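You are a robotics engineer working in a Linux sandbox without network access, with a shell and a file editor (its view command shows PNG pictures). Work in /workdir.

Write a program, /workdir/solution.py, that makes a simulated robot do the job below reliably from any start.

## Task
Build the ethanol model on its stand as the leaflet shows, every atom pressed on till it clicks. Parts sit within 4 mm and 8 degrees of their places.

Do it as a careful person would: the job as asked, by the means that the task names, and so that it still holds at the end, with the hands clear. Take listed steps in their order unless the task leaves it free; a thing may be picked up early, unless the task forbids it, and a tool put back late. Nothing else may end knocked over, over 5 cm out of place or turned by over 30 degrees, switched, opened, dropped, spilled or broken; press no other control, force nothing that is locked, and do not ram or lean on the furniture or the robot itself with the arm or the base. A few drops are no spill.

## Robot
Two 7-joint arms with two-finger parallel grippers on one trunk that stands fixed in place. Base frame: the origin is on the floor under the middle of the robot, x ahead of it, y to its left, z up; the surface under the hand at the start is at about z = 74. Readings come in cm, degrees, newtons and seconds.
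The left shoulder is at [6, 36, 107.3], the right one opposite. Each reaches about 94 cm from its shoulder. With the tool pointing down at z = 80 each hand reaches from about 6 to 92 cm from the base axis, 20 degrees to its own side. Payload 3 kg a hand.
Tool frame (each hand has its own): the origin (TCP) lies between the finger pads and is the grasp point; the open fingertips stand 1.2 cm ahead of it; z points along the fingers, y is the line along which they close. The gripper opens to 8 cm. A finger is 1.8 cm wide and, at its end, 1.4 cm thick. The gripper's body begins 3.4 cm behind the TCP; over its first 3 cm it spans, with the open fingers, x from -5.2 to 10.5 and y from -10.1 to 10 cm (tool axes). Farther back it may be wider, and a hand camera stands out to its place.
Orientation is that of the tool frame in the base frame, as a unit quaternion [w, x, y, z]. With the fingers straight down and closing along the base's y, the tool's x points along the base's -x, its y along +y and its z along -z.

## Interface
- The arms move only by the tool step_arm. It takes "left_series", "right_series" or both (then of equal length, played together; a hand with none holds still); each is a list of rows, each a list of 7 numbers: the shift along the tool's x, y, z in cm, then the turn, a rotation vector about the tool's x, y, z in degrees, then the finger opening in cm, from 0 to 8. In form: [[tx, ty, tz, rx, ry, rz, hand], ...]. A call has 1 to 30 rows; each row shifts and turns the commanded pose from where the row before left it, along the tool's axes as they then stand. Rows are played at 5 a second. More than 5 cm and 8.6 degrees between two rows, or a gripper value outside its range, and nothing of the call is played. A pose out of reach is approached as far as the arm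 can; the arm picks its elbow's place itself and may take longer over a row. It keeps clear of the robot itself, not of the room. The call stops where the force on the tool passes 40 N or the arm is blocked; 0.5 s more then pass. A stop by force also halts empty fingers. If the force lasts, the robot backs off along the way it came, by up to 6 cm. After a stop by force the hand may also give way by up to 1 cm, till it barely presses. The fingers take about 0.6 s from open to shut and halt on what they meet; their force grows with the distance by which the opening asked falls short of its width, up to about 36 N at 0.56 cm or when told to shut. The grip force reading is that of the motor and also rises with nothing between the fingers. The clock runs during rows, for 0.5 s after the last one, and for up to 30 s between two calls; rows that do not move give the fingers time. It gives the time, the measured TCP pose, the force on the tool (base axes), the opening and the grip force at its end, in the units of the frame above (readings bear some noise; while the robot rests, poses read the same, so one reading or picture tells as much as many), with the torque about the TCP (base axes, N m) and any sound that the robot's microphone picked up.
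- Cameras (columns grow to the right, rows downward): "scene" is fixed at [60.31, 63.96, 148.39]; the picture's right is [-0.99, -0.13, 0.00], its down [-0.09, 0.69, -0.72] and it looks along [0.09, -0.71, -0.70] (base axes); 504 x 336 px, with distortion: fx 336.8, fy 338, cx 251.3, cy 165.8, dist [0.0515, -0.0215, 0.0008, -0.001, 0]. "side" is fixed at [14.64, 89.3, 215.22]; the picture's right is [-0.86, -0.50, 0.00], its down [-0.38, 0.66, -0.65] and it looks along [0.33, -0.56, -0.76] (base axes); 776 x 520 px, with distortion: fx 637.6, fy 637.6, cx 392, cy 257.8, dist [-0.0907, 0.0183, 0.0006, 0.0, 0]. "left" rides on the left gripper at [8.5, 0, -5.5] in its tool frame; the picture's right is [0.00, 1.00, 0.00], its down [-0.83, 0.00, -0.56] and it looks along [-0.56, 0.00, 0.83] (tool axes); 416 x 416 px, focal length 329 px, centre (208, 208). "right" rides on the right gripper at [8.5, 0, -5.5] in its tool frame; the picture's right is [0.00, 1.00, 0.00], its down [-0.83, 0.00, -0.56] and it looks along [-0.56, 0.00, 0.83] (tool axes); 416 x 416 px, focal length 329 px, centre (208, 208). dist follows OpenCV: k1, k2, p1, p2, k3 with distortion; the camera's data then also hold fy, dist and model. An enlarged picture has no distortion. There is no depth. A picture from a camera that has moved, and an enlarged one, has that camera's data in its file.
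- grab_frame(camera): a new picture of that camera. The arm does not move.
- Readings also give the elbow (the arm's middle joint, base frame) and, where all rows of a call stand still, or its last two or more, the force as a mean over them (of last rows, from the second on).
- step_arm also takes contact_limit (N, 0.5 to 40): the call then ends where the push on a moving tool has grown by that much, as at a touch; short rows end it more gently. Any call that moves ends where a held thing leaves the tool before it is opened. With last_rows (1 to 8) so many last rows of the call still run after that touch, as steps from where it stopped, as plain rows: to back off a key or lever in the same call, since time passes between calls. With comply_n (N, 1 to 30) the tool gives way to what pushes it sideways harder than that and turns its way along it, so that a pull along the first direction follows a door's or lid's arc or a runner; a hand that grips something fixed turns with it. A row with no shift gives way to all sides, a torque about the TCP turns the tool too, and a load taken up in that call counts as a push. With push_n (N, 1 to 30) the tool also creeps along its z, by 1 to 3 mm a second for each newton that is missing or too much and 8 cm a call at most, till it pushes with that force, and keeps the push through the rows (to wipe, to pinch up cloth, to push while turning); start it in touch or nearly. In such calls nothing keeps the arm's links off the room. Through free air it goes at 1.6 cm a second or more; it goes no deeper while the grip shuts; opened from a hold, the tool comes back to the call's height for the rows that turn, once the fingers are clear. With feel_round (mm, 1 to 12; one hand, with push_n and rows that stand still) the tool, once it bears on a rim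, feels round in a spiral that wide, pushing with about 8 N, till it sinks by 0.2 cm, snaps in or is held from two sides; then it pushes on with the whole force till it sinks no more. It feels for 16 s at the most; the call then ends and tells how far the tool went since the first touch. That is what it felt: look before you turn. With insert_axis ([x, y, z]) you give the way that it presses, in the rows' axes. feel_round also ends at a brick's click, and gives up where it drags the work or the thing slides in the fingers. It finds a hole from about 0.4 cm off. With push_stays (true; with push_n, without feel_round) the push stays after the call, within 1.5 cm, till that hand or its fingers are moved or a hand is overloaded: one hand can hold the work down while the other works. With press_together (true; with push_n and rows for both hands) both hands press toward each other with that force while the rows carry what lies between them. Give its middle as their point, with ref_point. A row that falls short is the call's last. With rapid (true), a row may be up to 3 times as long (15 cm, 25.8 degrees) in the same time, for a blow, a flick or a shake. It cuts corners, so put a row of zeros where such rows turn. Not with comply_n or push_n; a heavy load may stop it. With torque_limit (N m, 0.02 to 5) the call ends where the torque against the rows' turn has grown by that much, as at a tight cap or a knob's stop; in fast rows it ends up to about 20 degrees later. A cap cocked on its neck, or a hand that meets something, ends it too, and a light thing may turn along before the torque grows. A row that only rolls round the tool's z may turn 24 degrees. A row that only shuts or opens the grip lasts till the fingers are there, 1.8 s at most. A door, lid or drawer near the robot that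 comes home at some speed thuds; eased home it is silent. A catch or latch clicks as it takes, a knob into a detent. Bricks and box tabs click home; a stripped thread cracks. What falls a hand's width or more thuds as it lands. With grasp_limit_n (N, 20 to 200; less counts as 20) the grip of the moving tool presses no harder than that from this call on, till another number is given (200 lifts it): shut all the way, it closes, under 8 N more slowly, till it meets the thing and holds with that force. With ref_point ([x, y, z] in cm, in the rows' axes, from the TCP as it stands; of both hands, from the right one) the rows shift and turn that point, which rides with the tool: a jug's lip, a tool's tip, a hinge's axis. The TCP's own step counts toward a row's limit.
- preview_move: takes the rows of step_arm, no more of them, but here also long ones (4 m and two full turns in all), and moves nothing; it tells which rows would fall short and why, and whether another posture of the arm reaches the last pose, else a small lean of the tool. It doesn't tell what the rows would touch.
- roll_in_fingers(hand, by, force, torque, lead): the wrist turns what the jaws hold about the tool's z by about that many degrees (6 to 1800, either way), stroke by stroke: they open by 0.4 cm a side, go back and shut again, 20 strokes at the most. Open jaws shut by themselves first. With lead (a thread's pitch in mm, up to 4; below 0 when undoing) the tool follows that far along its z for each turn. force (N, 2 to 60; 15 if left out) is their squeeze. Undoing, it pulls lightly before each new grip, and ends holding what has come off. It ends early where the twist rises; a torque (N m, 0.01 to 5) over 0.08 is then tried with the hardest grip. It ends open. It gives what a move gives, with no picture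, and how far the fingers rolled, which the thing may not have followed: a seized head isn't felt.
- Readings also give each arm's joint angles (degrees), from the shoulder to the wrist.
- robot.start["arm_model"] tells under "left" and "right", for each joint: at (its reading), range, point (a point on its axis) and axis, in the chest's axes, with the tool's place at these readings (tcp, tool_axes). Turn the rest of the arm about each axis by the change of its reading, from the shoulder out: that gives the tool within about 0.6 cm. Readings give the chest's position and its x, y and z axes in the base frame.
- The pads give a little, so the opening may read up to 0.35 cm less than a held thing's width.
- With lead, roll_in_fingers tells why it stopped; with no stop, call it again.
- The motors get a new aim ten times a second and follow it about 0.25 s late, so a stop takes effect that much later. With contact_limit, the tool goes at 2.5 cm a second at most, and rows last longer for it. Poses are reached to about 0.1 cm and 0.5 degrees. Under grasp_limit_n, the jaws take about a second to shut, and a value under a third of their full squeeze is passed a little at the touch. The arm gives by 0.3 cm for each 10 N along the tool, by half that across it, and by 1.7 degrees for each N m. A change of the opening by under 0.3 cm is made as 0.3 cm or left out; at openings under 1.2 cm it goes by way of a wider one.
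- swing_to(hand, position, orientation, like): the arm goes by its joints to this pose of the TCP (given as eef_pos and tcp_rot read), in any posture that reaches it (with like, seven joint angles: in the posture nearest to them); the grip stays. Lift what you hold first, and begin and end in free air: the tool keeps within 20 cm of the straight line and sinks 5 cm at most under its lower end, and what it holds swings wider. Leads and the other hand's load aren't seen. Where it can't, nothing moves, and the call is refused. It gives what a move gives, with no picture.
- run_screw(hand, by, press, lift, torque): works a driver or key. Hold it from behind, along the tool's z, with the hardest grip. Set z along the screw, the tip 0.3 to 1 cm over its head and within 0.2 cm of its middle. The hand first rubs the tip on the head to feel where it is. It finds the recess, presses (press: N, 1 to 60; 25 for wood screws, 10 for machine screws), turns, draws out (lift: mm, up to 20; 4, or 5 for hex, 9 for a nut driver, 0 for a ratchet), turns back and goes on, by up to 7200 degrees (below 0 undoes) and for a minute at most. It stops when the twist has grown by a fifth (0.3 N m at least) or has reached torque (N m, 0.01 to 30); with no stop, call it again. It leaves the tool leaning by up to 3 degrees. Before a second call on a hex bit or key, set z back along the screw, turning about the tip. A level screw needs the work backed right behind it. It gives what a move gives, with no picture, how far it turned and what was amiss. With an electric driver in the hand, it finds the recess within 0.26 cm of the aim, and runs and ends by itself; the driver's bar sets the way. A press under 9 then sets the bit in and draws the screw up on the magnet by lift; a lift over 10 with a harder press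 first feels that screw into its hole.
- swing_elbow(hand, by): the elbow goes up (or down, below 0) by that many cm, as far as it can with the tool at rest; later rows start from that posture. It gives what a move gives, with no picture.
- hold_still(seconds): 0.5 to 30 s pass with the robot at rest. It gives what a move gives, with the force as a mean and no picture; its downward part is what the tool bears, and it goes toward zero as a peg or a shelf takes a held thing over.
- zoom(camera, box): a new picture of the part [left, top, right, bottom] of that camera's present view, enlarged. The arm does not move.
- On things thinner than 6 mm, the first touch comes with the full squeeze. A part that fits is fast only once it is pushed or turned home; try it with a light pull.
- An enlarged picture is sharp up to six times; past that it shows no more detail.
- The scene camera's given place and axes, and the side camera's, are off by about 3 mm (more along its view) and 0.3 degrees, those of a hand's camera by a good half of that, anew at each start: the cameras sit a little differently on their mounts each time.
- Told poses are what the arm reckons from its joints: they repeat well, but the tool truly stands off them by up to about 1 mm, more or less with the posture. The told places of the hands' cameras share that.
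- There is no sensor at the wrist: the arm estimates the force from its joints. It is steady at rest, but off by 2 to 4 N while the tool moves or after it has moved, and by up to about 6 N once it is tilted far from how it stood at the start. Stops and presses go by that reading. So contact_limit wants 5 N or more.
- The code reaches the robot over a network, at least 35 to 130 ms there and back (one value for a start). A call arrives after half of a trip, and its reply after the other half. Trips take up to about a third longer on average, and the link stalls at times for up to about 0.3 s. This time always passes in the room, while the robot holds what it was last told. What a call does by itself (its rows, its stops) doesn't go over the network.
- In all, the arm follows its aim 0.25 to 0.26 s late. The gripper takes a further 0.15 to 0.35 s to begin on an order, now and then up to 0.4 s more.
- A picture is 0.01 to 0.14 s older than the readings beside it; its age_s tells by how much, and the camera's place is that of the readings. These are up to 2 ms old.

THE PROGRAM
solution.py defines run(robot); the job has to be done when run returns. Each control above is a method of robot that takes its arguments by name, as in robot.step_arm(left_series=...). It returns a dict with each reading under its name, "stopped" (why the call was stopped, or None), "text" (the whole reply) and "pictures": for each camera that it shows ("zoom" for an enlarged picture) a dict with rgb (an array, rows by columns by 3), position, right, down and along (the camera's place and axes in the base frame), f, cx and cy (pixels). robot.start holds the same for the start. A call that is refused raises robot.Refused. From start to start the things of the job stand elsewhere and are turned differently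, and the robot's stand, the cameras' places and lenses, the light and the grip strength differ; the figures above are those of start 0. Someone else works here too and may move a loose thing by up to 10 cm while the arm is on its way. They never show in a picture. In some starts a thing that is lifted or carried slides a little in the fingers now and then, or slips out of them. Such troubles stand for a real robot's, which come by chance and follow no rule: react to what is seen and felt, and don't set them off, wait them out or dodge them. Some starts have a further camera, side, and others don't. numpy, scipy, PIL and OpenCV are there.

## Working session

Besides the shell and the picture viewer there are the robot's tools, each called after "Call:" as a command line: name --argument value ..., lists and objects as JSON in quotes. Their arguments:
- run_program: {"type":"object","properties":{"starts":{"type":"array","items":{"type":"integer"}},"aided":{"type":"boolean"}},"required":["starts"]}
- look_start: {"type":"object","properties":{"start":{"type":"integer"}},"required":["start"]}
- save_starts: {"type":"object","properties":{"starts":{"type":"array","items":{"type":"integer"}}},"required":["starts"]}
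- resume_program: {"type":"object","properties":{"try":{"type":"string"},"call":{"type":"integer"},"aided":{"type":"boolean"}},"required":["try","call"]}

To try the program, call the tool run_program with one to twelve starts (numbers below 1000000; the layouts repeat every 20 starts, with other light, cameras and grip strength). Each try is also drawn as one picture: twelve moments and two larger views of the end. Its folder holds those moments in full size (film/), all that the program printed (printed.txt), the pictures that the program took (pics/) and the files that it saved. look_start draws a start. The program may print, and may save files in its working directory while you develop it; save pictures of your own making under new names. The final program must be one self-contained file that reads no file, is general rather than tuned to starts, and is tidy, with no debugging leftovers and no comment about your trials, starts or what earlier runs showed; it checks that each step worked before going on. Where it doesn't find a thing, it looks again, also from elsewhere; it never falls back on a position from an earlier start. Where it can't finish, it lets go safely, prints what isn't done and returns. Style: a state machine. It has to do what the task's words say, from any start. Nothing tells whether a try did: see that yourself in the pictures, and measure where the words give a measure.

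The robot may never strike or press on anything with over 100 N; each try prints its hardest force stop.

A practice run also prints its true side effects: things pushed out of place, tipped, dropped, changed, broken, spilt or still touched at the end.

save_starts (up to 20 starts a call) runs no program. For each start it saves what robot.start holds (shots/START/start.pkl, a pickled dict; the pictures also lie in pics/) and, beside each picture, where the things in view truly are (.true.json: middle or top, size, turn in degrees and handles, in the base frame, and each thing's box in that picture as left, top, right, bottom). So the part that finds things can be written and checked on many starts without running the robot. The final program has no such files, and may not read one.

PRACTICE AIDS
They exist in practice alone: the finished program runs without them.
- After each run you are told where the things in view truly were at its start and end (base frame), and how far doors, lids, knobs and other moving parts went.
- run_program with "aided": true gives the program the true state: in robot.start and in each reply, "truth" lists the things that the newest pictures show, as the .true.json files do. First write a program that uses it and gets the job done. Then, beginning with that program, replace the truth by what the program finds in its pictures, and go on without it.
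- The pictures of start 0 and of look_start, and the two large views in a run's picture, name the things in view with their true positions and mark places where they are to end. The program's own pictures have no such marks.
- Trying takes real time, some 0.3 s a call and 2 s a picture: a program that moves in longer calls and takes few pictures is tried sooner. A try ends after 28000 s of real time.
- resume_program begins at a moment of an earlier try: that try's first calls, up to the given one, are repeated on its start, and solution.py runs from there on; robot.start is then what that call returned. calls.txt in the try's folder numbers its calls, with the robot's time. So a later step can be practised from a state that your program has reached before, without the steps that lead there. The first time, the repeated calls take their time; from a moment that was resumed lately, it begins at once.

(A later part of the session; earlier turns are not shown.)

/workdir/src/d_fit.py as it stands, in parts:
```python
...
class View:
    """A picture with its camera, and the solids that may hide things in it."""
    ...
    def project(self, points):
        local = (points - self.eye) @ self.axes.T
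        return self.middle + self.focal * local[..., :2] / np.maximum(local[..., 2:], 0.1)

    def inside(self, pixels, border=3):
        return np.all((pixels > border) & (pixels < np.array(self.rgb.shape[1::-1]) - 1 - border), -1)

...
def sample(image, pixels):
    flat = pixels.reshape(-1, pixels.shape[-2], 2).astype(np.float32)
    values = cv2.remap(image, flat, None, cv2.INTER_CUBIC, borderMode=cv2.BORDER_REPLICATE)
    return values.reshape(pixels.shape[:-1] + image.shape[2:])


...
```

```bash
cd /workdir; cat src/c_parts.py src/d_fit.py src/e_rig.py
```

```text
# ---------------------------------------------------------------- the kit

BOND = 109.47  # between any two bonds of an atom


def bond(polar, azimuth):
    return direction(azimuth, 90 - polar)


@dataclass(eq=False)
class Hole:
    axis: np.ndarray
    rim: float          # radius of the edge that shows
    shade: int = 1      # +1 a pale ring, -1 a dark opening


@dataclass(eq=False)
class Kind:
    """A part's shape. The origin is the ball's middle; z is the way the part is pressed on."""
    name: str
    radius: float
    mouth: float = 0.0      # from the middle to the rims of the holes
    holes: tuple = ()
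    stick: float = 0.0      # the peg is a stick of this radius up to the shoulder,
    shoulder: float = 0.0
    pin: float = 0.0        # then a thinner pin up to the tip
    tip: float = 0.0
    spins: tuple = (0.0,)   # turns about z that leave it the same
    lines: tuple = ()       # further straight edges, as pairs of ends

    def distance(self, points):
        """Signed distance of points from the part."""
        out = np.linalg.norm(points, axis=-1) - self.radius
        if self.stick:
            across, along = np.hypot(points[..., 0], points[..., 1]), points[..., 2]
            for radius, end in ((self.stick, self.shoulder), (self.pin, self.tip - 0.1)):
                out = np.minimum(out, np.maximum(across - radius, np.maximum(-along, along - end)))
        return out

    def balls(self):
        """Spheres (x, y, z, radius) that fill the part."""
        out = [(0, 0, 0, self.radius)]
        if self.stick:
            out += [(0, 0, z, self.stick) for z in np.arange(self.shoulder - 0.3, self.radius, -0.7)]
            out += [(0, 0, self.tip - self.pin, self.pin)]
        return np.array(out)


HYDROGEN = Kind("hydrogen", 1.4, stick=0.555, shoulder=3.13, pin=0.3, tip=4.02, spins=tuple(range(0, 360, 10)))
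OXYGEN = Kind("oxygen", 2.005, 1.95, (Hole(bond(BOND, 0), 0.49),), 0.7, 4.39, 0.45, 5.4)
PEGGED = Kind("pegged carbon", 2.09, 2.035,
              (Hole(bond(BOND, 0), 0.655), Hole(bond(BOND, 120), 0.493), Hole(bond(BOND, 240), 0.493)),
              0.71, 4.8, 0.455, 5.8)
PLAIN = Kind("plain carbon", 2.09, 2.035,
             (Hole(-Z, 0.5, -1), *(Hole(bond(180 - BOND, a), 0.493) for a in (0, 120, 240))), spins=(0, 120, 240))
POST = Kind("post", 0.0, stick=0.5, shoulder=8.75, pin=0.3, tip=9.65)  # its origin is on top of the foot


@dataclass(eq=False)
class Part:
    kind: Kind
    frame: np.ndarray

    def distance(self, points):
        return self.kind.distance((points - place_of(self.frame)) @ rot_of(self.frame))

    def balls(self):
        balls = self.kind.balls()
        return np.c_[carry(self.frame, balls[:, :3]), balls[:, 3]]


@dataclass(eq=False)
class Box:
    frame: np.ndarray
    low: np.ndarray
    high: np.ndarray

    def distance(self, points):
        return box_distance((points - place_of(self.frame)) @ rot_of(self.frame), self.low, self.high)


def gripper_boxes(opening):
    """Lower and upper corners (n, 2, 3) of the gripper in the tool frame; the fingers come first."""
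    a = opening / 2
    return np.array([
        [(-0.95, a, -1.1), (0.95, a + 1.45, 1.2)], [(-0.95, -a - 1.45, -1.1), (0.95, -a, 1.2)],
        [(-1.1, a, -3.4), (1.1, a + 2.7, -1.1)], [(-1.1, -a - 2.7, -3.4), (1.1, -a, -1.1)],
        [(-3.0, -10.2, -10.5), (3.0, 10.2, -3.4)],   # palm
        [(-5.2, -2.0, -8.5), (-3.0, 2.0, -4.0)],     # box on its back
        [(3.0, -2.0, -9.5), (10.5, 2.0, -3.6)],      # camera and stalk
        [(-4.5, -10.0, -15.0), (4.5, 10.0, -10.5)],  # wrist
    ])


# ---------------------------------------------------------------- fitting parts to pictures

CAMERA = pose(axes_from((-0.563, 0, 0.826), Y), (8.5, 0, -5.5))  # a hand camera in the tool frame
FOCAL, MIDDLE = 328.8, 208.0
BALL, PEG, RIM = range(3)  # the groups of a part's outline


class View:
    """A picture with its camera, and the solids that may hide things in it."""

    def __init__(self, picture, covers=()):
        self.rgb = picture["rgb"].astype(np.float32)
        self.eye = np.array(picture["position"], float)
        self.axes = np.array([picture["right"], picture["down"], picture["along"]], float)
        self.focal, self.middle = picture["f"], np.array([picture["cx"], picture["cy"]]) - 0.5
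        self.covers = list(covers)

    def project(self, points):
        local = (points - self.eye) @ self.axes.T
        return self.middle + self.focal * local[..., :2] / np.maximum(local[..., 2:], 0.1)

    def inside(self, pixels, border=3):
        return np.all((pixels > border) & (pixels < np.array(self.rgb.shape[1::-1]) - 1 - border), -1)

    def on_level(self, pixels, z):
        """Where the rays through pixels meet the level plane at height z."""
        rays = np.concatenate([(pixels - self.middle) / self.focal, np.ones_like(pixels[..., :1])], -1) @ self.axes
        return self.eye + rays * (z - self.eye[2]) / rays[..., 2:]

    def pixels_per_cm(self, point):
        return self.focal / max((point - self.eye) @ self.axes[2], 1.0)

    def smooth(self, sigma):
        return cv2.GaussianBlur(self.rgb, (0, 0), max(sigma, 0.8))

    def normals(self, points, tangents):
        """Pixels of outline points, and the outline's normals there."""
        pixels = self.project(points)
        along = unit(self.project(points + 1e-3 * tangents) - pixels + 1e-12)
        return pixels, np.stack([-along[..., 1], along[..., 0]], -1)

    def clear_of(self, points, solids, margin):
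        """Whether the lines of sight to the points pass the solids by the margin."""
        steps = np.geomspace(0.15, 16, 60)[:, None]
        gap = self.eye - points
        path = points[:, None] + unit(gap)[:, None] * np.minimum(steps, np.linalg.norm(gap, axis=1)[:, None, None])
        return np.all([s.distance(path).min(1) > margin for s in solids] + [np.ones(len(points), bool)], 0)


def sample(image, pixels):
    flat = pixels.reshape(-1, pixels.shape[-2], 2).astype(np.float32)
    values = cv2.remap(image, flat, None, cv2.INTER_CUBIC, borderMode=cv2.BORDER_REPLICATE)
    return values.reshape(pixels.shape[:-1] + image.shape[2:])


def contrast(inner, outer, shade):
    """Strength of a colour step: of any step, or with a shade only of one that way in green and blue."""
    step = inner - outer
    return np.where(shade == 0, np.linalg.norm(step, axis=-1), np.maximum(shade * (step[..., 1] + step[..., 2]), 0))


def outline(kind, eyes, groups=(BALL, PEG, RIM)):
    """The edges of a part for eyes (n, 3) in its frame: points, tangents, facing, group and shade."""
    pieces = []

    def add(points, tangents, facing, group, shade=0):
        shape = (len(eyes), points.shape[-2])
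        pieces.append([np.broadcast_to(points, shape + (3,)), np.broadcast_to(tangents, shape + (3,)),
                       np.broadcast_to(facing, shape), np.full(shape, group), np.full(shape, shade)])

    def circle(axis, count):
        axes = axes_from(axis)
        spokes = direction(np.arange(count) * 360 / count) @ np.swapaxes(axes, -1, -2)
        return spokes, np.cross(axes[..., None, :, 2], spokes)

    span = np.linalg.norm(eyes, axis=1)[:, None, None]
    if kind.radius and BALL in groups:
        spokes, tangents = circle(eyes, 120)
        ratio = kind.radius / span
        add(eyes[:, None] * ratio ** 2 + kind.radius * np.sqrt(1 - ratio ** 2) * spokes, tangents, True, BALL)
    if kind.stick and PEG in groups:
        sides = ((kind.stick, np.linspace(kind.radius + 0.1, kind.shoulder - 0.1, 16)),
                 (kind.pin, np.linspace(kind.shoulder + 0.1, kind.tip - 0.15, 6)))
        for radius, heights in sides:
            spread = np.degrees(np.arccos(np.minimum(radius / np.hypot(eyes[:, 0], eyes[:, 1]), 1)))
            for side in (-1, 1):
                add(radius * direction(azimuth_of(eyes) + side * spread)[:, None] + heights[:, None] * Z, Z, True, PEG)
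        spokes, tangents = circle(Z, 24)
        bevel = 0.1
        for radius, height, faces in ((kind.stick, kind.shoulder, (spokes, Z)),
                                      (kind.pin, kind.tip - bevel, (spokes, spokes + Z)),
                                      (kind.pin - bevel, kind.tip, (spokes + Z, Z))):
            points = radius * spokes + height * Z
            first, second = (np.sum((eyes[:, None] - points) * face, -1) > 0 for face in faces)
            add(points, tangents, first != second, PEG)
    if RIM in groups:
        for hole in kind.holes:
            spokes, tangents = circle(hole.axis, 30)
            facing = unit(eyes - kind.mouth * hole.axis) @ hole.axis > 0.25
            add(kind.mouth * hole.axis + hole.rim * spokes, tangents, facing[:, None], RIM, hole.shade)
        for start, end in np.array(kind.lines):
            add(np.linspace(start, end, 14)[1:-1], unit(end - start), True, RIM)
    points, tangents, facing, group, shade = (np.concatenate(column, 1) for column in zip(*pieces))
    sight = unit(eyes[:, None] - points)
    nearest = points - sight * np.minimum(np.sum(points * sight, -1, keepdims=True), 0)
    return points, tangents, facing & ((group != PEG) | (np.linalg.norm(nearest, axis=-1) > kind.radius)), group, shade


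def support(kind, frames, views, group, blur):
    """How strongly the pictures show one group of edges, for each of many guesses at a part's pose."""
    total = np.zeros(len(frames))
    for view, offset in views:
        guesses = shifted(frames, offset)
        eyes = ((view.eye - place_of(guesses))[:, None] @ rot_of(guesses))[:, 0]
        points, tangents, facing, _, shade = outline(kind, eyes, (group,))
        pixels, normals = view.normals(carry(guesses, points), tangents @ rot_of(guesses).swapaxes(1, 2))
        sigma = blur * view.pixels_per_cm(place_of(guesses[0]))
        image = view.smooth(sigma)
        strength = contrast(sample(image, pixels - sigma * normals), sample(image, pixels + sigma * normals), shade)
        total += np.sum((strength / (strength + 12) - 0.25) * (facing & view.inside(pixels)), 1)
    return total


def find_edges(view, image, pixels, normals, shade, reach):
    """The offset (pixels) and strength of the best edge along each normal."""
    offsets = np.arange(-np.ceil(reach) - 1, np.ceil(reach) + 1.1, 0.5)
    profile = sample(image, pixels[:, None] + normals[:, None] * offsets[:, None])
    strength, offsets = contrast(profile[:, :-2], profile[:, 2:], shade[:, None]), offsets[1:-1]
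    peak = (strength[:, 1:-1] >= strength[:, :-2]) & (strength[:, 1:-1] >= strength[:, 2:])
    merit = peak * np.sqrt(strength[:, 1:-1]) * np.exp(-0.5 * (offsets[1:-1] / reach) ** 2)
    rows, best = np.arange(len(pixels)), merit.argmax(1) + 1
    before, top, after = (strength[rows, best + k] for k in (-1, 0, 1))
    fine = 0.25 * (before - after) / np.minimum(before - 2 * top + after, -1e-6)
    return offsets[best] + np.clip(fine, -0.5, 0.5), top * (merit.max(1) > 0)


@dataclass
class Fit:
    frame: np.ndarray   # the pose as the last view sees it
    offsets: list       # where the other views see the part instead
    seen: np.ndarray    # outline points in sight, by group
    matched: np.ndarray  # of those, the ones that lie on an edge

    def share(self, group):
        return self.matched[group] / max(self.seen[group], 1)


def fit_part(kind, frame, views, reach, groups=(BALL, PEG, RIM), turn_freedom=20.0, apart=0.0, offsets=None):
    """Moves a part's outline onto the edges in the views, from up to `reach` away.

    turn_freedom is how far (degrees) its rotation is thought to be off. With `apart`, each view
    may see it shifted by about so much, as views from differently turned hands do.
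    """
    frame, count = frame.copy(), len(views)
    offsets = np.zeros((count, 3)) if offsets is None else np.array(offsets)
    first_rot = rot_of(frame).copy()
    for search in np.r_[np.geomspace(max(reach, 0.06), 0.06, 7), 0.06, 0.06]:
        size = 6 + 3 * count
        normal = np.diag(np.r_[np.full(3, np.radians(turn_freedom) ** -2), np.full(3, 1.0),
                               np.full(3 * count, max(apart, 1e-3) ** -2)])
        normal[-3:, -3:] = 1e6 * np.eye(3)
        gradient = -normal @ np.r_[np.radians(turn_vector(rot_of(frame) @ first_rot.T)), np.zeros(3), offsets.ravel()]
        seen, matched = np.zeros(3), np.zeros(3)
        for i, view in enumerate(views):
            part = Part(kind, shifted(frame, offsets[i]))
            middle, rot = place_of(part.frame), rot_of(part.frame)
            points, tangents, ok, group, shade = (a[0] for a in outline(kind, ((view.eye - middle) @ rot)[None], groups))
            points, tangents = carry(part.frame, points), tangents @ rot.T
            pixels, normals = view.normals(points, tangents)
            ok = ok & view.inside(pixels) & view.clear_of(points, [part], -0.03) & view.clear_of(points, view.covers, 0.05)
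            if not ok.any():
                continue
            points, pixels, normals, group, shade = points[ok], pixels[ok], normals[ok], group[ok], shade[ok]
            scale = view.pixels_per_cm(middle)
            found, strength = find_edges(view, view.smooth(max(1.0, 0.12 * search * scale)), pixels, normals, shade,
                                         max(search * scale, 2.0))
            slope = np.stack([np.sum((view.project(points + 1e-3 * a) - pixels) * normals, 1) for a in np.eye(3)], 1) * 1e3
            rows = np.zeros((len(points), size))
            rows[:, :3] = np.cross(points - middle, slope) * (group != BALL)[:, None]
            rows[:, 3:6] = rows[:, 6 + 3 * i:9 + 3 * i] = slope
            noise = max(0.6, 0.2 * search * scale)
            weight = strength ** 2 / (strength ** 2 + 3.0 ** 2) / (noise ** 2 + found ** 2) / 4
            normal += rows.T @ (rows * weight[:, None])
            gradient += rows.T @ (weight * found)
            seen += np.bincount(group, minlength=3)
            matched += np.bincount(group, (np.abs(found) < max(1.2, 0.025 * scale)) & (strength > 1.5), 3)
        step = np.linalg.solve(normal, gradient)
        frame = pose(Rotation.from_rotvec(step[:3]).as_matrix() @ rot_of(frame), place_of(frame) + step[3:6])
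        offsets += step[6:].reshape(-1, 3)
    return Fit(frame, list(offsets), seen, matched)


# ---------------------------------------------------------------- the robot

class Trouble(Exception):
    """A step did not go as planned."""


class Rig:
    """The robot's controls, in poses of the base frame."""

    def __init__(self, robot):
        self.robot, self.reading = robot, robot.start
        chest = pose(np.array(robot.start["chest axes"]).T, robot.start["chest position"])
        self.arms = {hand: Arm(robot.start["arm_model"][hand], chest) for hand in HANDS}
        self.opening = {hand: 8.0 for hand in HANDS}

    def call(self, control, **arguments):
        try:
            self.reading = getattr(self.robot, control)(**arguments)
        except self.robot.Refused as refusal:
            raise Trouble(f"{control} was refused: {refusal}") from None
        return self.reading

    def tool(self, hand):
        rot = Rotation.from_quat(np.roll(self.reading[hand + "_tcp_rot"], -1)).as_matrix()
        return pose(rot, self.reading[hand + "_eef_pos"])

    def joints(self, hand):
        return np.array(self.reading[hand + "_joint angles"])

    def width(self, hand):
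        return self.reading[hand + "_width"]

    def force(self, hand):
        return np.array(self.reading[hand + "_wrist_force"])

    def slide(self, hand, goal, stride=2.0, **options):
        """Moves the tool straight to a pose. Returns why it stopped early, or None."""
        start = self.tool(hand)
        shift, twist = place_of(goal) - place_of(start), turn_vector(rot_of(start).T @ rot_of(goal))
        count = int(np.clip(np.ceil(max(np.linalg.norm(shift) / stride, np.linalg.norm(twist) / 6)), 1, 30))
        rots = rot_of(start) @ turn(twist, np.arange(count) / count)
        rows = [[*(shift @ rot / count).tolist(), *(twist / count).tolist(), self.opening[hand]] for rot in rots]
        return self.call("step_arm", **{hand + "_series": rows}, **options)["stopped"]

    def grip(self, hand, opening):
        self.opening[hand] = float(opening)
        self.call("step_arm", **{hand + "_series": [[0.0] * 6 + [self.opening[hand]]] * 2})

    def swing(self, hand, q):
        goal = self.arms[hand].tool(q)
        quaternion = np.roll(Rotation.from_matrix(rot_of(goal)).as_quat(), 1)
        return self.call("swing_to", hand=hand, position=place_of(goal).tolist(), orientation=quaternion.tolist(),
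                         like=q.tolist())["stopped"]

    def gripper(self, hand):
        return [Box(self.tool(hand), low, high) for low, high in gripper_boxes(self.width(hand))[:4]]

    def look(self, hand, balls=None):
        """A picture from a hand's camera, enlarged to the spheres (x, y, z, radius) if they are given."""
        if balls is None:
            picture = self.robot.grab_frame(camera=hand)["pictures"][hand]
        else:
            local = carry(inverse(self.tool(hand) @ CAMERA), balls[:, :3])
            depth = np.maximum(local[:, 2:], 1.0)
            pixels, radii = MIDDLE + FOCAL * np.c_[local[:, 0], local[:, 1]] / depth, 1.2 * FOCAL * balls[:, 3:] / depth
            low, high = (np.clip(a, 0, 2 * MIDDLE) for a in ((pixels - radii).min(0), (pixels + radii).max(0)))
            half = np.clip((high - low).max() / 2, MIDDLE / 6, MIDDLE - 1)
            middle = np.clip((low + high) / 2, half, 2 * MIDDLE - half)
            picture = self.robot.zoom(camera=hand, box=np.r_[middle - half, middle + half].tolist())["pictures"]["zoom"]
        return View(picture, self.gripper(hand))
```

```bash
cd /workdir; cat dev/expbase.py dev/exp3.py dev/dbg.py dev/tile.py dev/t_fing.py dev/t_fit.py; ls runs
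```

```text
import pickle
DOWN=np.diag([-1.,1,-1])
def extra(r): return [l for l in r['text'].split('\n') if not l.startswith(('left','right','chest','clock'))]
class X1:
    def __init__(s,robot): s.g=Rig(robot); s.n=0
    def go(s,h,T):
        A=s.g.arms[h]; q,ok=A.solve(np.repeat(T[None],6,0),A.seeds(T[None])[0]); assert ok.any()
        st=s.g.swing(h,q[np.where(ok,A.strain(q)[0],99).argmin()])
        if st: print('STOP',st)
    def fine(s,h,T):
        for i in range(3):
            s.g.slide(h,T); e=place_of(s.g.tool(h))-place_of(T); a=turn_vector(rot_of(s.g.tool(h))@rot_of(T).T)
            print('   fine',rr(e),rr(a,1))
            if np.linalg.norm(e)<0.03: break
    def show(s,v,parts,name):
        cv2.imwrite(f'{name}.png',draw(v,parts)); pickle.dump((v.__dict__|{'covers':[]},s.g.reading['text']),open(f'{name}.pkl','wb'))
    def st(s,h,tag):
        r=s.g.reading; print(tag,r['clock'],r[h+'_eef_pos'],'F',r[h+'_wrist_force'],'T',r[h+'_torque'],r[h+'_width'],r[h+'_finger_force'],extra(r))
def pad(balls,m): return balls+[0,0,0,m]

def revive(robot,n):
    if 'arm_model' not in robot.start:
        robot.start['arm_model']=pickle.load(open(f'/workdir/shots/{n}/start.pkl','rb'))['arm_model']
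def aimed(eye,point):
    along=unit(np.array(point,float)-eye)
    return pose(axes_from(along,np.cross(Z,along)),eye)@inverse(CAMERA)
def run(robot):
    x=X1(robot); g=x.g; out=[]; S=np.array([55.,-12,74])
    for k in range(2):
        vs=[]
        for h,sg in (('left',1),('right',-1)):
            x.go(h,aimed(np.array([max(24,S[0]-34),30*sg,128.]),[S[0]-2,S[1]+16*sg,74]))
        for h in HANDS:
            p=robot.grab_frame(camera=h)['pictures'][h]; out.append((p,g.tool(h),g.joints(h))); vs.append(View(p))
        G=np.stack(np.meshgrid(np.arange(20,100,.5),np.arange(-60,40,.5),[75.25],indexing='ij'),-1)[:,:,0]
        best=0
        for v in vs:
            o=sample(v.rgb,v.project(G)); o=o/np.median(o.reshape(-1,3),0); m=((o[...,2]>1.3*o[...,0])&v.inside(v.project(G))).astype(np.float32)
            kk=cv2.getStructuringElement(cv2.MORPH_ELLIPSE,(23,23)).astype(np.float32); c=cv2.filter2D(m,-1,kk/kk.sum())
            if c.max()>best: best=c.max(); S=G[np.unravel_index(c.argmax(),c.shape)]
    print(rr(S),round(float(best),2))
    pickle.dump((out,S,g.reading.get('truth')),open('survey.pkl','wb'))
def draw(view,parts,k=1.0):
    im=cv2.resize(view.rgb[:,:,::-1].astype(np.uint8),None,fx=k,fy=k,interpolation=cv2.INTER_CUBIC)
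    for p in parts:
        pts,_,ok,g,_=(a[0] for a in outline(p.kind,((view.eye-place_of(p.frame))@rot_of(p.frame))[None]))
        pts=carry(p.frame,pts); ok=ok&view.clear_of(pts,[p],-0.03); cl=view.clear_of(pts,view.covers,0.05)
        for u,c in zip(view.project(pts)[ok],cl[ok]):
            if abs(u).max()<2000: cv2.circle(im,(int(((u[0]+.5)*k-.5)*16),int(((u[1]+.5)*k-.5)*16)),10,(0,255,0) if c else (255,0,255),-1,cv2.LINE_AA,4)
    return im
def rr(a,n=2): return np.round(np.asarray(a,float),n).tolist()
import sys,cv2,numpy as np
# tile.py out ncols scale [rot] files...
out=sys.argv[1]; n=int(sys.argv[2]); sc=float(sys.argv[3]); fs=sys.argv[4:]
rot=False
if fs[0]=='rot': rot=True; fs=fs[1:]
ims=[cv2.imread(f) for f in fs]
H,W=ims[0].shape[:2]
o=[]
for f,i in zip(fs,ims):
    i=cv2.resize(i,(int(W*sc),int(H*sc)),interpolation=cv2.INTER_AREA if sc<1 else cv2.INTER_CUBIC)
    if rot: i=i[::-1,::-1].copy()
    cv2.putText(i,f.split('/')[-1][:-4],(3,12),0,0.45,(0,255,255),1)
    o.append(i)
while len(o)%n: o.append(o[0]*0)
cv2.imwrite(out,np.vstack([np.hstack(o[i:i+n]) for i in range(0,len(o),n)]))
import sys,pickle,glob,time,dataclasses
for f in ('src/a_base.py','src/c_parts.py','src/d_fit.py','dev/dbg.py'): exec(open(f).read())
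def fk(g,a=4):
    xh,zt,zb,y1,y2,xl=g; L=[]
    for s in (-1,1):
        L+=[((xh,s*(a+.15),zt),(xh,s*(a+.9),zt)),((xh,s*(a+y1),.8),(xh,s*(a+y1),-.5)),((.6,s*(a+y2),zb),(-.6,s*(a+y2),zb)),((xl,s*(a+.1),zb),(xl,s*(a+.8),zb))]
    return Kind('f',0,lines=tuple(L))
D=[]
for i in range(20):
    s=pickle.load(open(f'shots/{i}/start.pkl','rb'))
    for h in HANDS:
        T=pose(Rotation.from_quat(np.roll(s[h+'_tcp_rot'],-1)).as_matrix(),s[h+'_eef_pos']); D.append((View(s['pictures'][h]),T,f'{i}{h[0]}'))
print(np.mean([place_of(inverse(T)@pose(place=v.eye)) for v,T,_ in D],0),np.mean([v.axes@rot_of(T) for v,T,_ in D],0))
g=np.array([.88,1.1,-.7,1.0,.9,-.88])
for it in range(5):
    k=fk(g); offs=[];res=[];sh=[]
    for v,T,n in D:
        f=fit_part(k,T,[v],.35,turn_freedom=.01); offs.append(place_of(inverse(T)@f.frame)); sh.append(f.share(RIM))
        P,Tn,_,_,shade=(a[0] for a in outline(k,np.array([[8.5,0,-5.5]])))
        Tm=pose(rot_of(T),place_of(f.frame)); px,nn=v.normals(carry(Tm,P),Tn@rot_of(T).T); o,m=find_edges(v,v.smooth(.8),px,nn,shade,4.)
        res.append((v,T,Tm,px+nn*o[:,None],nn,m>4))
    offs=np.array(offs)
    from scipy.optimize import least_squares
    def R(x):
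        P=outline(fk(np.r_[g[0],x[:5]]),np.array([[8.5,0,-5.5]]))[0][0]; o=x[5:].reshape(-1,3)
        return np.concatenate([np.sum((v.project(carry(T,P+oo))-e)*nn,1)[ok] for (v,T,Tm,e,nn,ok),oo in zip(res,o)]+[np.median(o,0)*0+o.mean(0)*300,[(x[4]+g[0])*30]])
    x=least_squares(R,np.r_[g[1:],offs.ravel()],loss='soft_l1',f_scale=.5,max_nfev=10).x; g[1:]=x[:5]
    print(rr(g,3),rr(offs.mean(0)),rr(offs.std(0)),rr(np.percentile(sh,[0,10,50])))
for (v,T,n),o,s in zip(D,offs,sh): print(n,rr(o),round(s,2),end=' | ')
import sys,pickle,glob,time
for f in ('src/a_base.py','src/c_parts.py','src/d_fit.py','dev/dbg.py'): exec(open(f).read())
def L(d,n): return View(pickle.load(open(f'runs/{d}/{n}.pkl','rb')))
def full(kind,c,views):
    t=time.time()
    b=fit_part(kind,pose(place=c),views,.8,(BALL,),apart=.15)
    vo=list(zip(views,b.offsets)); F=b.frame
    if kind.stick:
        d=direction(*np.meshgrid(np.arange(0,360,2.),np.arange(-28,30,4.))).reshape(-1,3)
        fr=pose(axes_from(d),place_of(F)); s=support(kind,fr,vo,PEG,.08); F=fr[s.argmax()]
        b=fit_part(kind,F,views,.25,(BALL,PEG),apart=.15,offsets=b.offsets); F=b.frame
    else: F=pose(axes_from(-Z),place_of(F))
    if kind.holes:
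        fr=F@pose(turn(Z,np.arange(0,360,1.5))); s=support(kind,fr,list(zip(views,b.offsets)),RIM,.04); F=fr[s.argmax()]
        print('  roll scores',rr(np.roll(s,-s.argmax())[::80],1),rr(np.median(s),1))
        b=fit_part(kind,F,views,.12,apart=.15,offsets=b.offsets)
    print(kind.name,rr(place_of(b.frame)),rr(b.offsets),'z',rr(b.frame[:3,2],3),'x',rr(b.frame[:3,0],3),b.seen,b.matched,round(time.time()-t,1))
full(HYDROGEN,[48.2,15.3,76.4],[L('003_start1',f'h_{j}') for j in (2,3,0)])
full(OXYGEN,[49.2,-46.3,77],[L('003_start1',f'o_{j}') for j in (1,3,0)])
full(PLAIN,[41.3,-45.4,78],[L('003_start1',f'c1_{j}') for j in (1,2,3,0)])
full(PLAIN,[35.9,-29.5,78],[L('005_start2',f'c1_{j}') for j in (1,2,3,0)])
full(PEGGED,[62.5,-23,76.1],[L('005_start2',f'c2_{j}') for j in (1,2,3,0)])
full(PEGGED,[62.5,-23,76.1],[L('005_start2',f'c2_{j}') for j in (0,)])
full(PEGGED,[62.5,-23,76.1],[L('005_start2',f'c2_{j}') for j in (1,)])
vs=[L('005_start2',f'p_{j}') for j in (1,2,3,4)]
b=fit_part(POST,pose(place=[54,-8,75.25]),vs,.3,turn_freedom=.01,apart=.1);print(rr(place_of(b.frame)),rr(b.offsets),b.seen,b.matched)
002_start1
003_start1
004_start0
004_start14
005_start2
006_start2
007_start4
008_start4
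009_start0
009_start1
009_start2
009_start3
009_start4
009_start5
009_start6
009_start7
009_start8
009_start9
010_start10
010_start11
010_start12
010_start13
010_start14
010_start15
010_start16
010_start17
010_start18
010_start19
```

```bash
cd /workdir; cat > dev/sv.py <<'EOF'
import pickle,glob
def load(s):
    f=glob.glob(f'/workdir/runs/0[01][90]_start{s}/survey.pkl')[0]
    return pickle.load(open(f,'rb'))
EOF
python3 - <<'EOF'
import sys; sys.path.insert(0,'dev')
from sv import load
import numpy as np, cv2
rows=[]
for s in (0,1,14):
    pics,S,truth=load(s)
    rows.append(np.hstack([p[0]['rgb'] for p in pics]))
    print(s,S)
cv2.imwrite('dev/t.png',np.vstack(rows)[...,::-1])
for t in truth: print(t)
EOF
```

```text
0 [73.5  -7.5  75.25]
1 [ 48.5  -18.    75.25]
14 [ 43.5  -17.5   75.25]
{'name': 'plain carbon atom', 'centre': [33.3, -24.8, 78.0], 'size': [4.2, 4.2, 4.1], 'yaw': -116.0, 'tilt': 0, 'foot_top_z': [76.0, 80.1]}
{'name': 'pegged carbon atom', 'centre': [22.8, -39.6, 75.6], 'size': [4.2, 4.2, 7.9], 'yaw': -116.0, 'tilt': 73, 'foot_top_z': [72.0, 79.1]}
{'name': 'oxygen atom', 'centre': [39.3, -32.3, 77.0], 'size': [4.0, 4.0, 7.4], 'yaw': -116.0, 'tilt': 90, 'foot_top_z': [75.0, 79.0]}
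{'name': 'hydrogen atom', 'centre': [49.2, 19.0, 76.4], 'size': [2.8, 2.8, 5.4], 'yaw': -124.0, 'tilt': 90, 'foot_top_z': [75.0, 77.8]}
{'name': 'hydrogen atom', 'centre': [45.8, 13.8, 76.4], 'size': [2.8, 2.8, 5.4], 'yaw': -124.0, 'tilt': 90, 'foot_top_z': [75.0, 77.8]}
{'name': 'hydrogen atom', 'centre': [42.3, 8.7, 76.4], 'size': [2.8, 2.8, 5.4], 'yaw': -124.0, 'tilt': 90, 'foot_top_z': [75.0, 77.8]}
{'name': 'hydrogen atom', 'centre': [56.9, 13.9, 76.4], 'size': [2.8, 2.8, 5.4], 'yaw': -124.0, 'tilt': 90, 'foot_top_z': [75.0, 77.8]}
{'name': 'hydrogen atom', 'centre': [53.4, 8.7, 76.4], 'size': [2.8, 2.8, 5.4], 'yaw': -124.0, 'tilt': 90, 'foot_top_z': [75.0, 77.8]}
{'name': 'hydrogen atom', 'centre': [50.0, 3.6, 76.4], 'size': [2.8, 2.8, 5.4], 'yaw': -124.0, 'tilt': 90, 'foot_top_z': [75.0, 77.8]}
{'name': 'safety spectacles', 'centre': [30.3, 45.9, 92.4], 'size': [14.7, 14.7, 4.8], 'yaw': -100.0, 'tilt': 0, 'foot_top_z': [90.0, 94.8]}
{'name': '20 g calibration weight', 'centre': [48.0, 40.0, 91.6], 'size': [1.3, 1.3, 2.1], 'yaw': -90.0, 'tilt': 0, 'foot_top_z': [90.5, 92.6]}
{'name': '50 g calibration weight', 'centre': [48.0, 43.2, 92.0], 'size': [1.8, 1.8, 2.9], 'yaw': -90.0, 'tilt': 0, 'foot_top_z': [90.5, 93.4]}
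{'name': 'weight tray', 'centre': [48.0, 42.0, 90.7], 'size': [16.0, 7.5, 1.4], 'yaw': -90.0, 'tilt': 0, 'foot_top_z': [90.0, 91.4]}
{'name': '100 g calibration weight', 'centre': [48.0, 47.2, 92.3], 'size': [2.3, 2.3, 3.7], 'yaw': -90.0, 'tilt': 0, 'foot_top_z': [90.5, 94.2]}
```

View /workdir/dev/t.png

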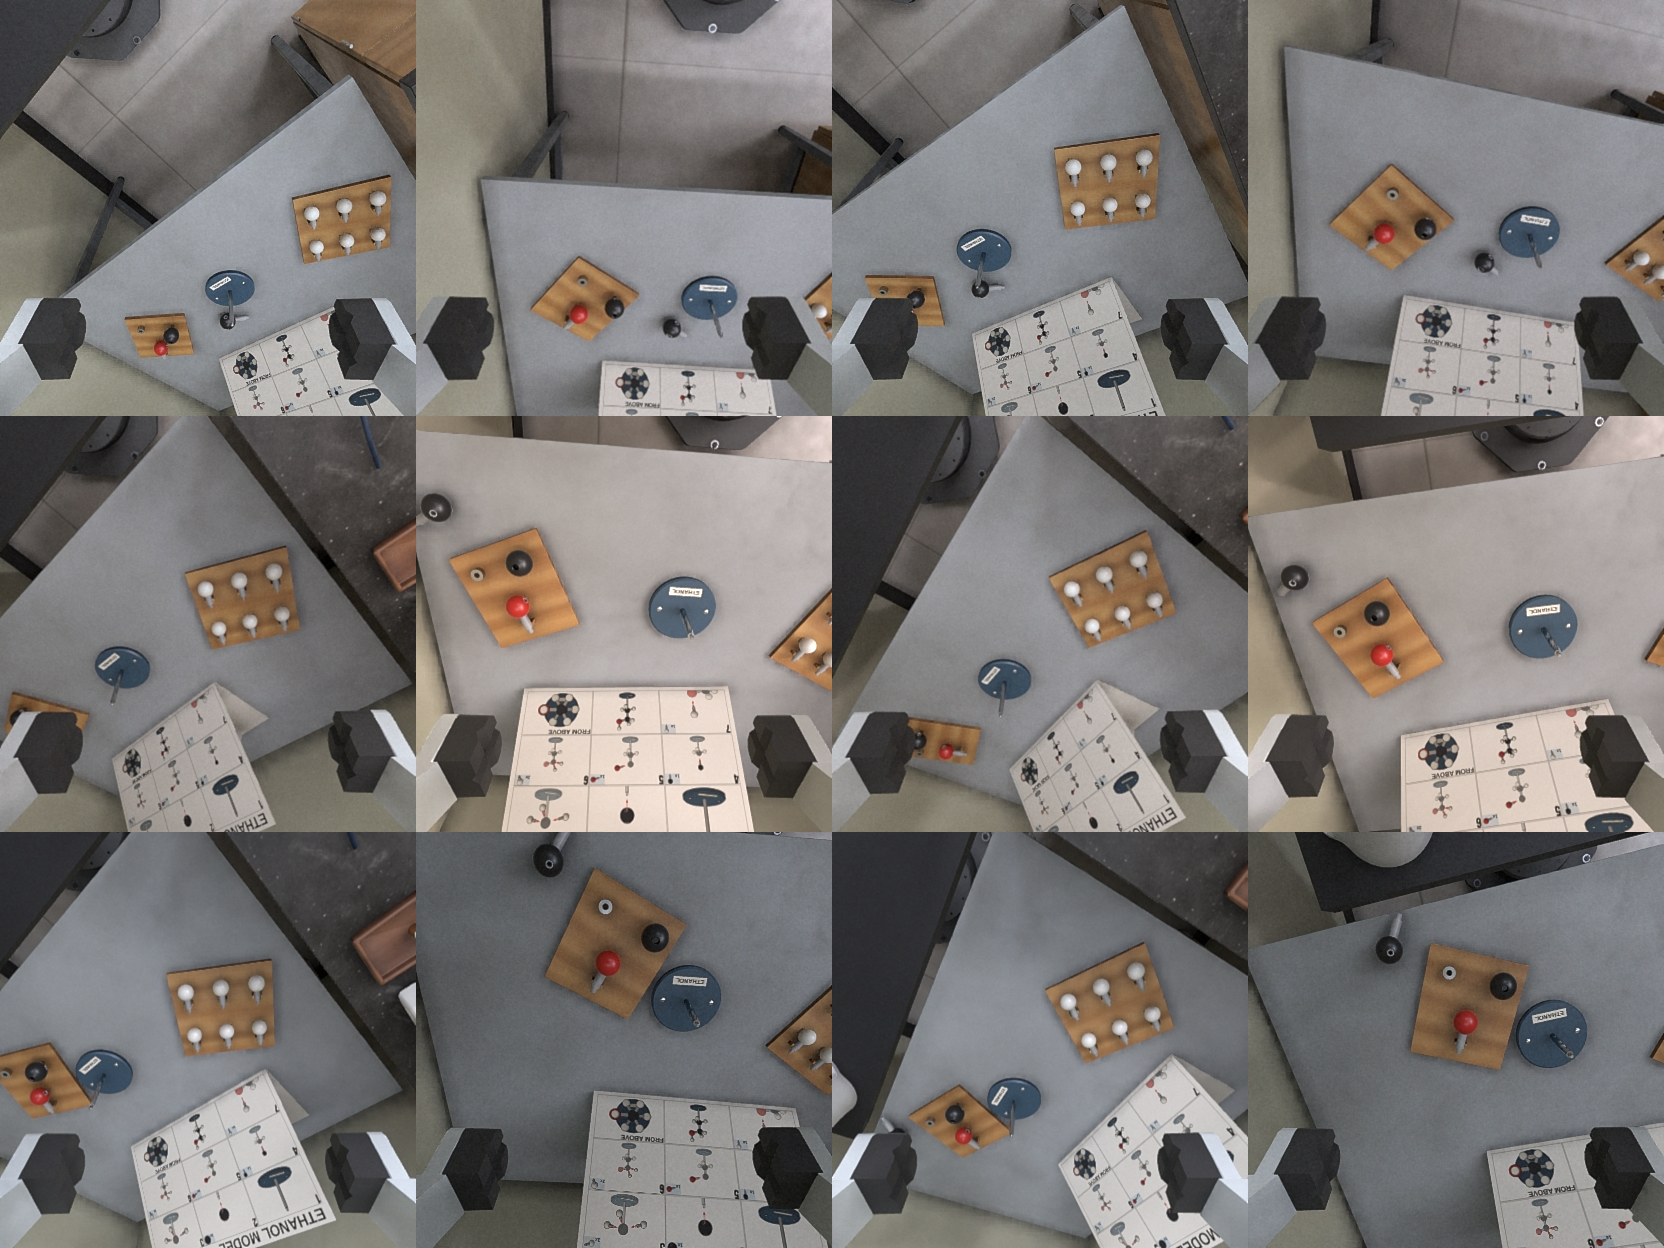

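View /workdir/start0/pics/000_scene.png

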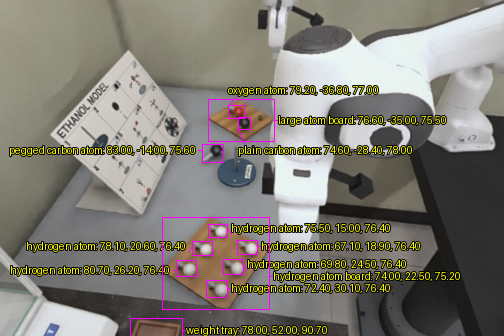

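View /workdir/start0/pics/000_side.png

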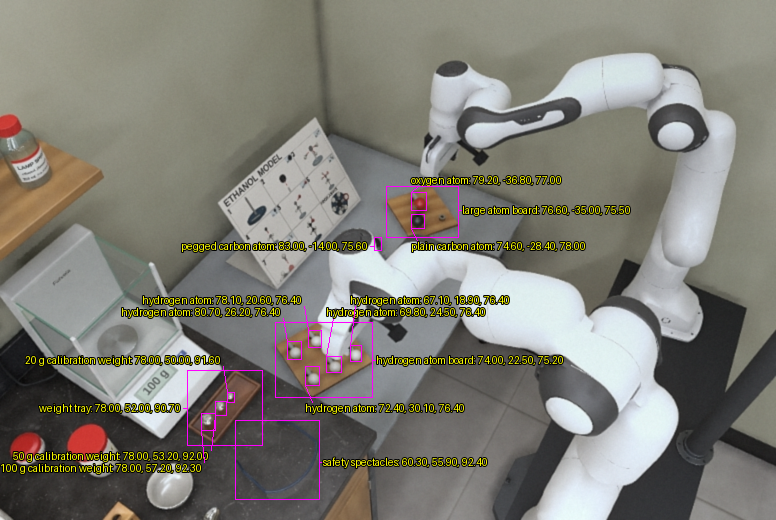

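```bash
cd /workdir; python3 - <<'EOF'
import sys; sys.path.insert(0,'dev')
for f in ('src/a_base.py','src/c_parts.py','src/d_fit.py','dev/dbg.py'): exec(open(f).read())
from sv import load
out=[]
for s in range(20):
    pics,S,truth=load(s)
    G=np.stack(np.meshgrid(np.arange(55,-35,-.35)+S[0],np.arange(62,-62,-.35)+S[1],[74.],indexing='ij'),-1)[:,:,0]
    im=np.zeros(G.shape,np.float32)
    for k in (3,2):
        v=View(pics[k][0]); px=v.project(G); ok=v.inside(px)
        if k==2: ok&=(G[...,1]>S[1]+8)|(im.sum(-1)==0)
        im[ok]=sample(v.rgb,px)[ok]
    im=np.clip(im,0,255).astype(np.uint8)[...,::-1].copy(); cv2.putText(im,f'{s} {S[0]},{S[1]}',(3,250),0,.5,(0,255,255),1)
    out.append(im)
cv2.imwrite('dev/t.png',np.vstack([np.hstack(out[i:i+5]) for i in range(0,20,5)]))
import pickle
s=pickle.load(open('shots/0/start.pkl','rb'))
for k,v in s['arm_model']['right'].items(): print(k,v)
EOF
ls runs/003_start1 runs/005_start2
```

```text
at [9.35, 8.28, 4.67, 104.84, -0.73, 66.89, 14.29]
range [[-164.0, 164.0], [-99.0, 99.0], [-164.0, 164.0], [6.0, 174.0], [-164.0, 164.0], [-33.0, 179.0], [-209.0, 119.0]]
point [[6.0, -36.0, 0.0], [6.0, -36.0, 0.0], [10.49, -35.26, 31.27], [18.41, -33.27, 30.09], [55.81, -23.87, 22.61], [55.81, -23.87, 22.61], [64.34, -21.71, 11.91]]
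axis [[0.0, 0.0, 1.0], [-0.1625, 0.9867, 0.0], [0.1421, 0.0234, 0.9896], [-0.2415, 0.9703, 0.0117], [0.8915, 0.2267, -0.3923], [-0.2464, 0.9692, 0.0], [0.0002, 0.0, -1.0]]
slides [False, False, False, False, False, False, False]
tcp [64.34, -21.71, 1.91]
tool_axes [[-1.0, 0.0004, -0.0002], [0.0004, 1.0, 0.0], [0.0002, 0.0, -1.0]]
runs/003_start1:
c1_0.pkl
c1_0.png
c1_1.pkl
c1_1.png
c1_2.pkl
c1_2.png
c1_3.pkl
c1_3.png
c2_0.pkl
c2_0.png
c2_1.pkl
c2_1.png
c2_2.pkl
c2_2.png
c2_3.pkl
c2_3.png
calls.txt
film
film.png
h_0.pkl
h_0.png
h_1.pkl
h_1.png
h_2.pkl
h_2.png
h_3.pkl
h_3.png
o_0.pkl
o_0.png
o_1.pkl
o_1.png
o_2.pkl
o_2.png
o_3.pkl
o_3.png
pics
printed.txt
solution.py
z0.pkl
z0.png
z1.pkl
z1.png
z2.pkl
z2.png
z3.pkl
z3.png
z4.pkl
z4.png
z5.pkl
z5.png
z6.pkl
z6.png
z7.pkl
z7.png

runs/005_start2:
c1_0.pkl
c1_0.png
c1_1.pkl
c1_1.png
c1_2.pkl
c1_2.png
c1_3.pkl
c1_3.png
c2_0.pkl
c2_0.png
c2_1.pkl
c2_1.png
c2_2.pkl
c2_2.png
c2_3.pkl
c2_3.png
calls.txt
f0.pkl
f0.png
f1.pkl
f1.png
f2.pkl
f2.png
f3.pkl
f3.png
film
film.png
o_0.pkl
o_0.png
o_1.pkl
o_1.png
o_2.pkl
o_2.png
o_3.pkl
o_3.png
p_0.pkl
p_0.png
p_1.pkl
p_1.png
p_2.pkl
p_2.png
p_3.pkl
p_3.png
p_4.pkl
p_4.png
pics
printed.txt
s_0.pkl
s_0.png
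s_1.pkl
s_1.png
s_2.pkl
s_2.png
s_3.pkl
s_3.png
s_4.pkl
s_4.png
solution.py
```

View /workdir/dev/t.png

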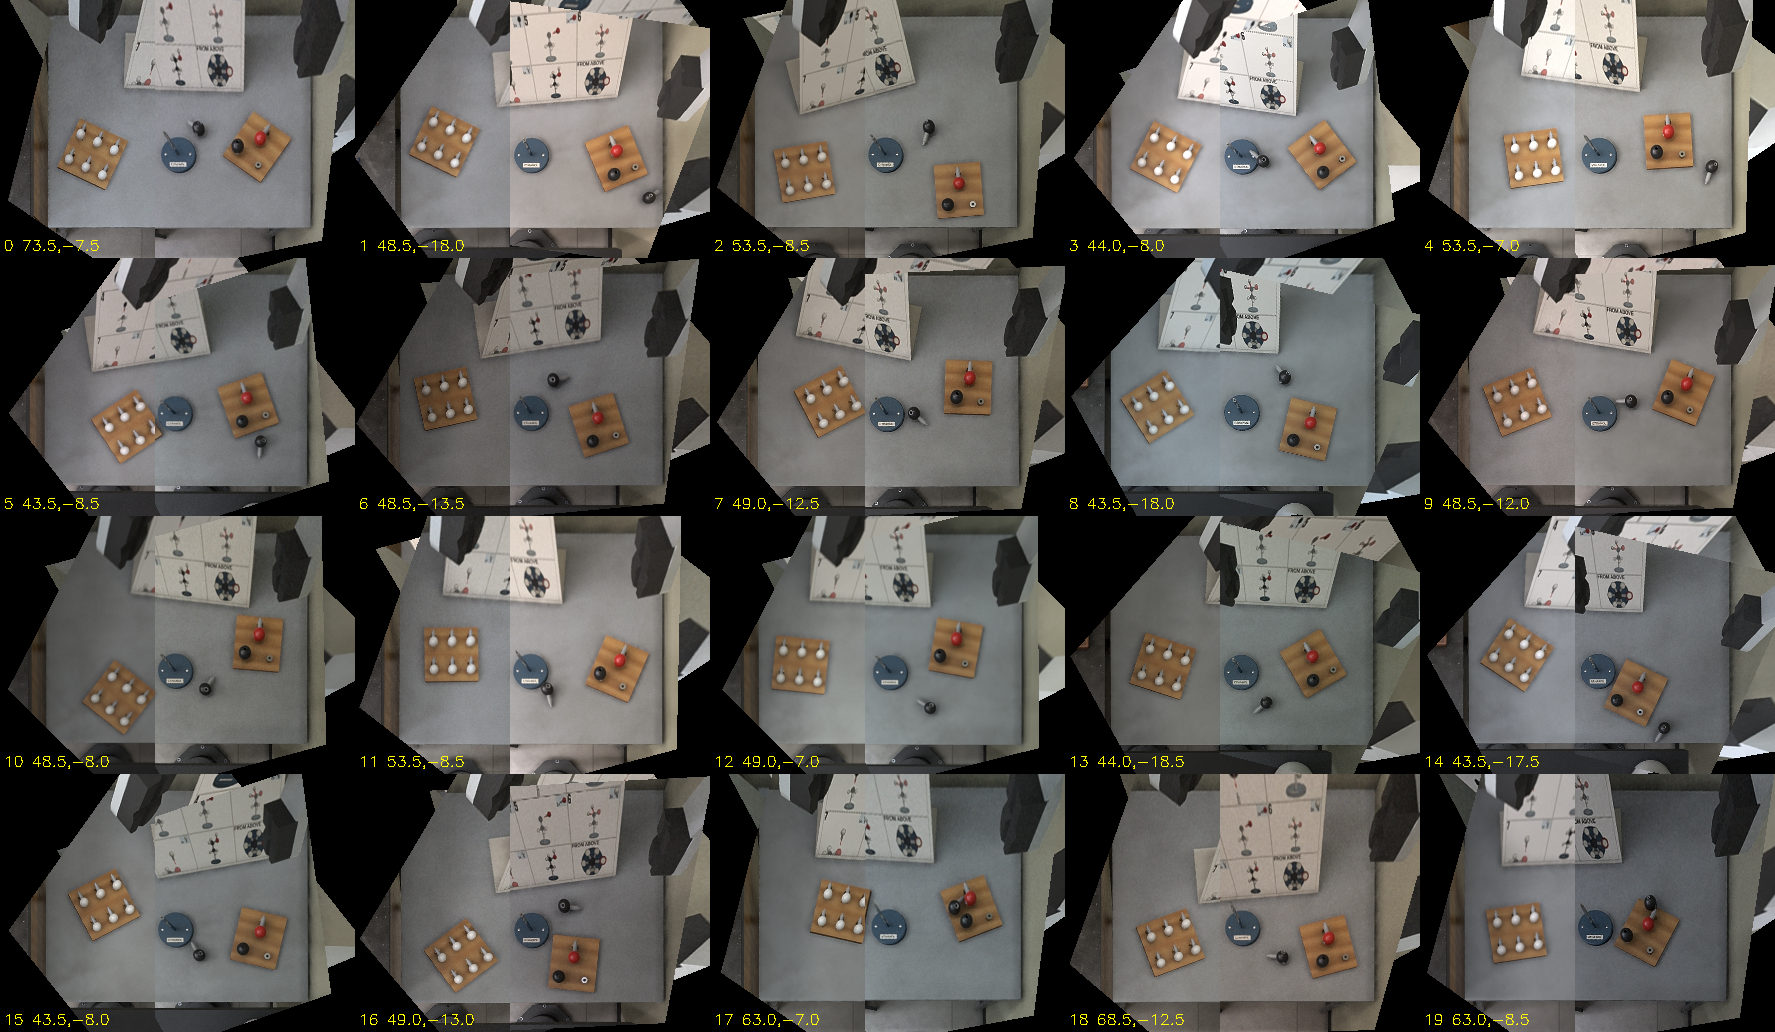

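```bash
cd /workdir; python3 dev/tile.py dev/t.png 4 0.85 runs/003_start1/h_{0,1,2,3}.png runs/005_start2/o_{0,1,2,3}.png runs/005_start2/c1_{0,1,2,3}.png
```

```text
(no output)
```

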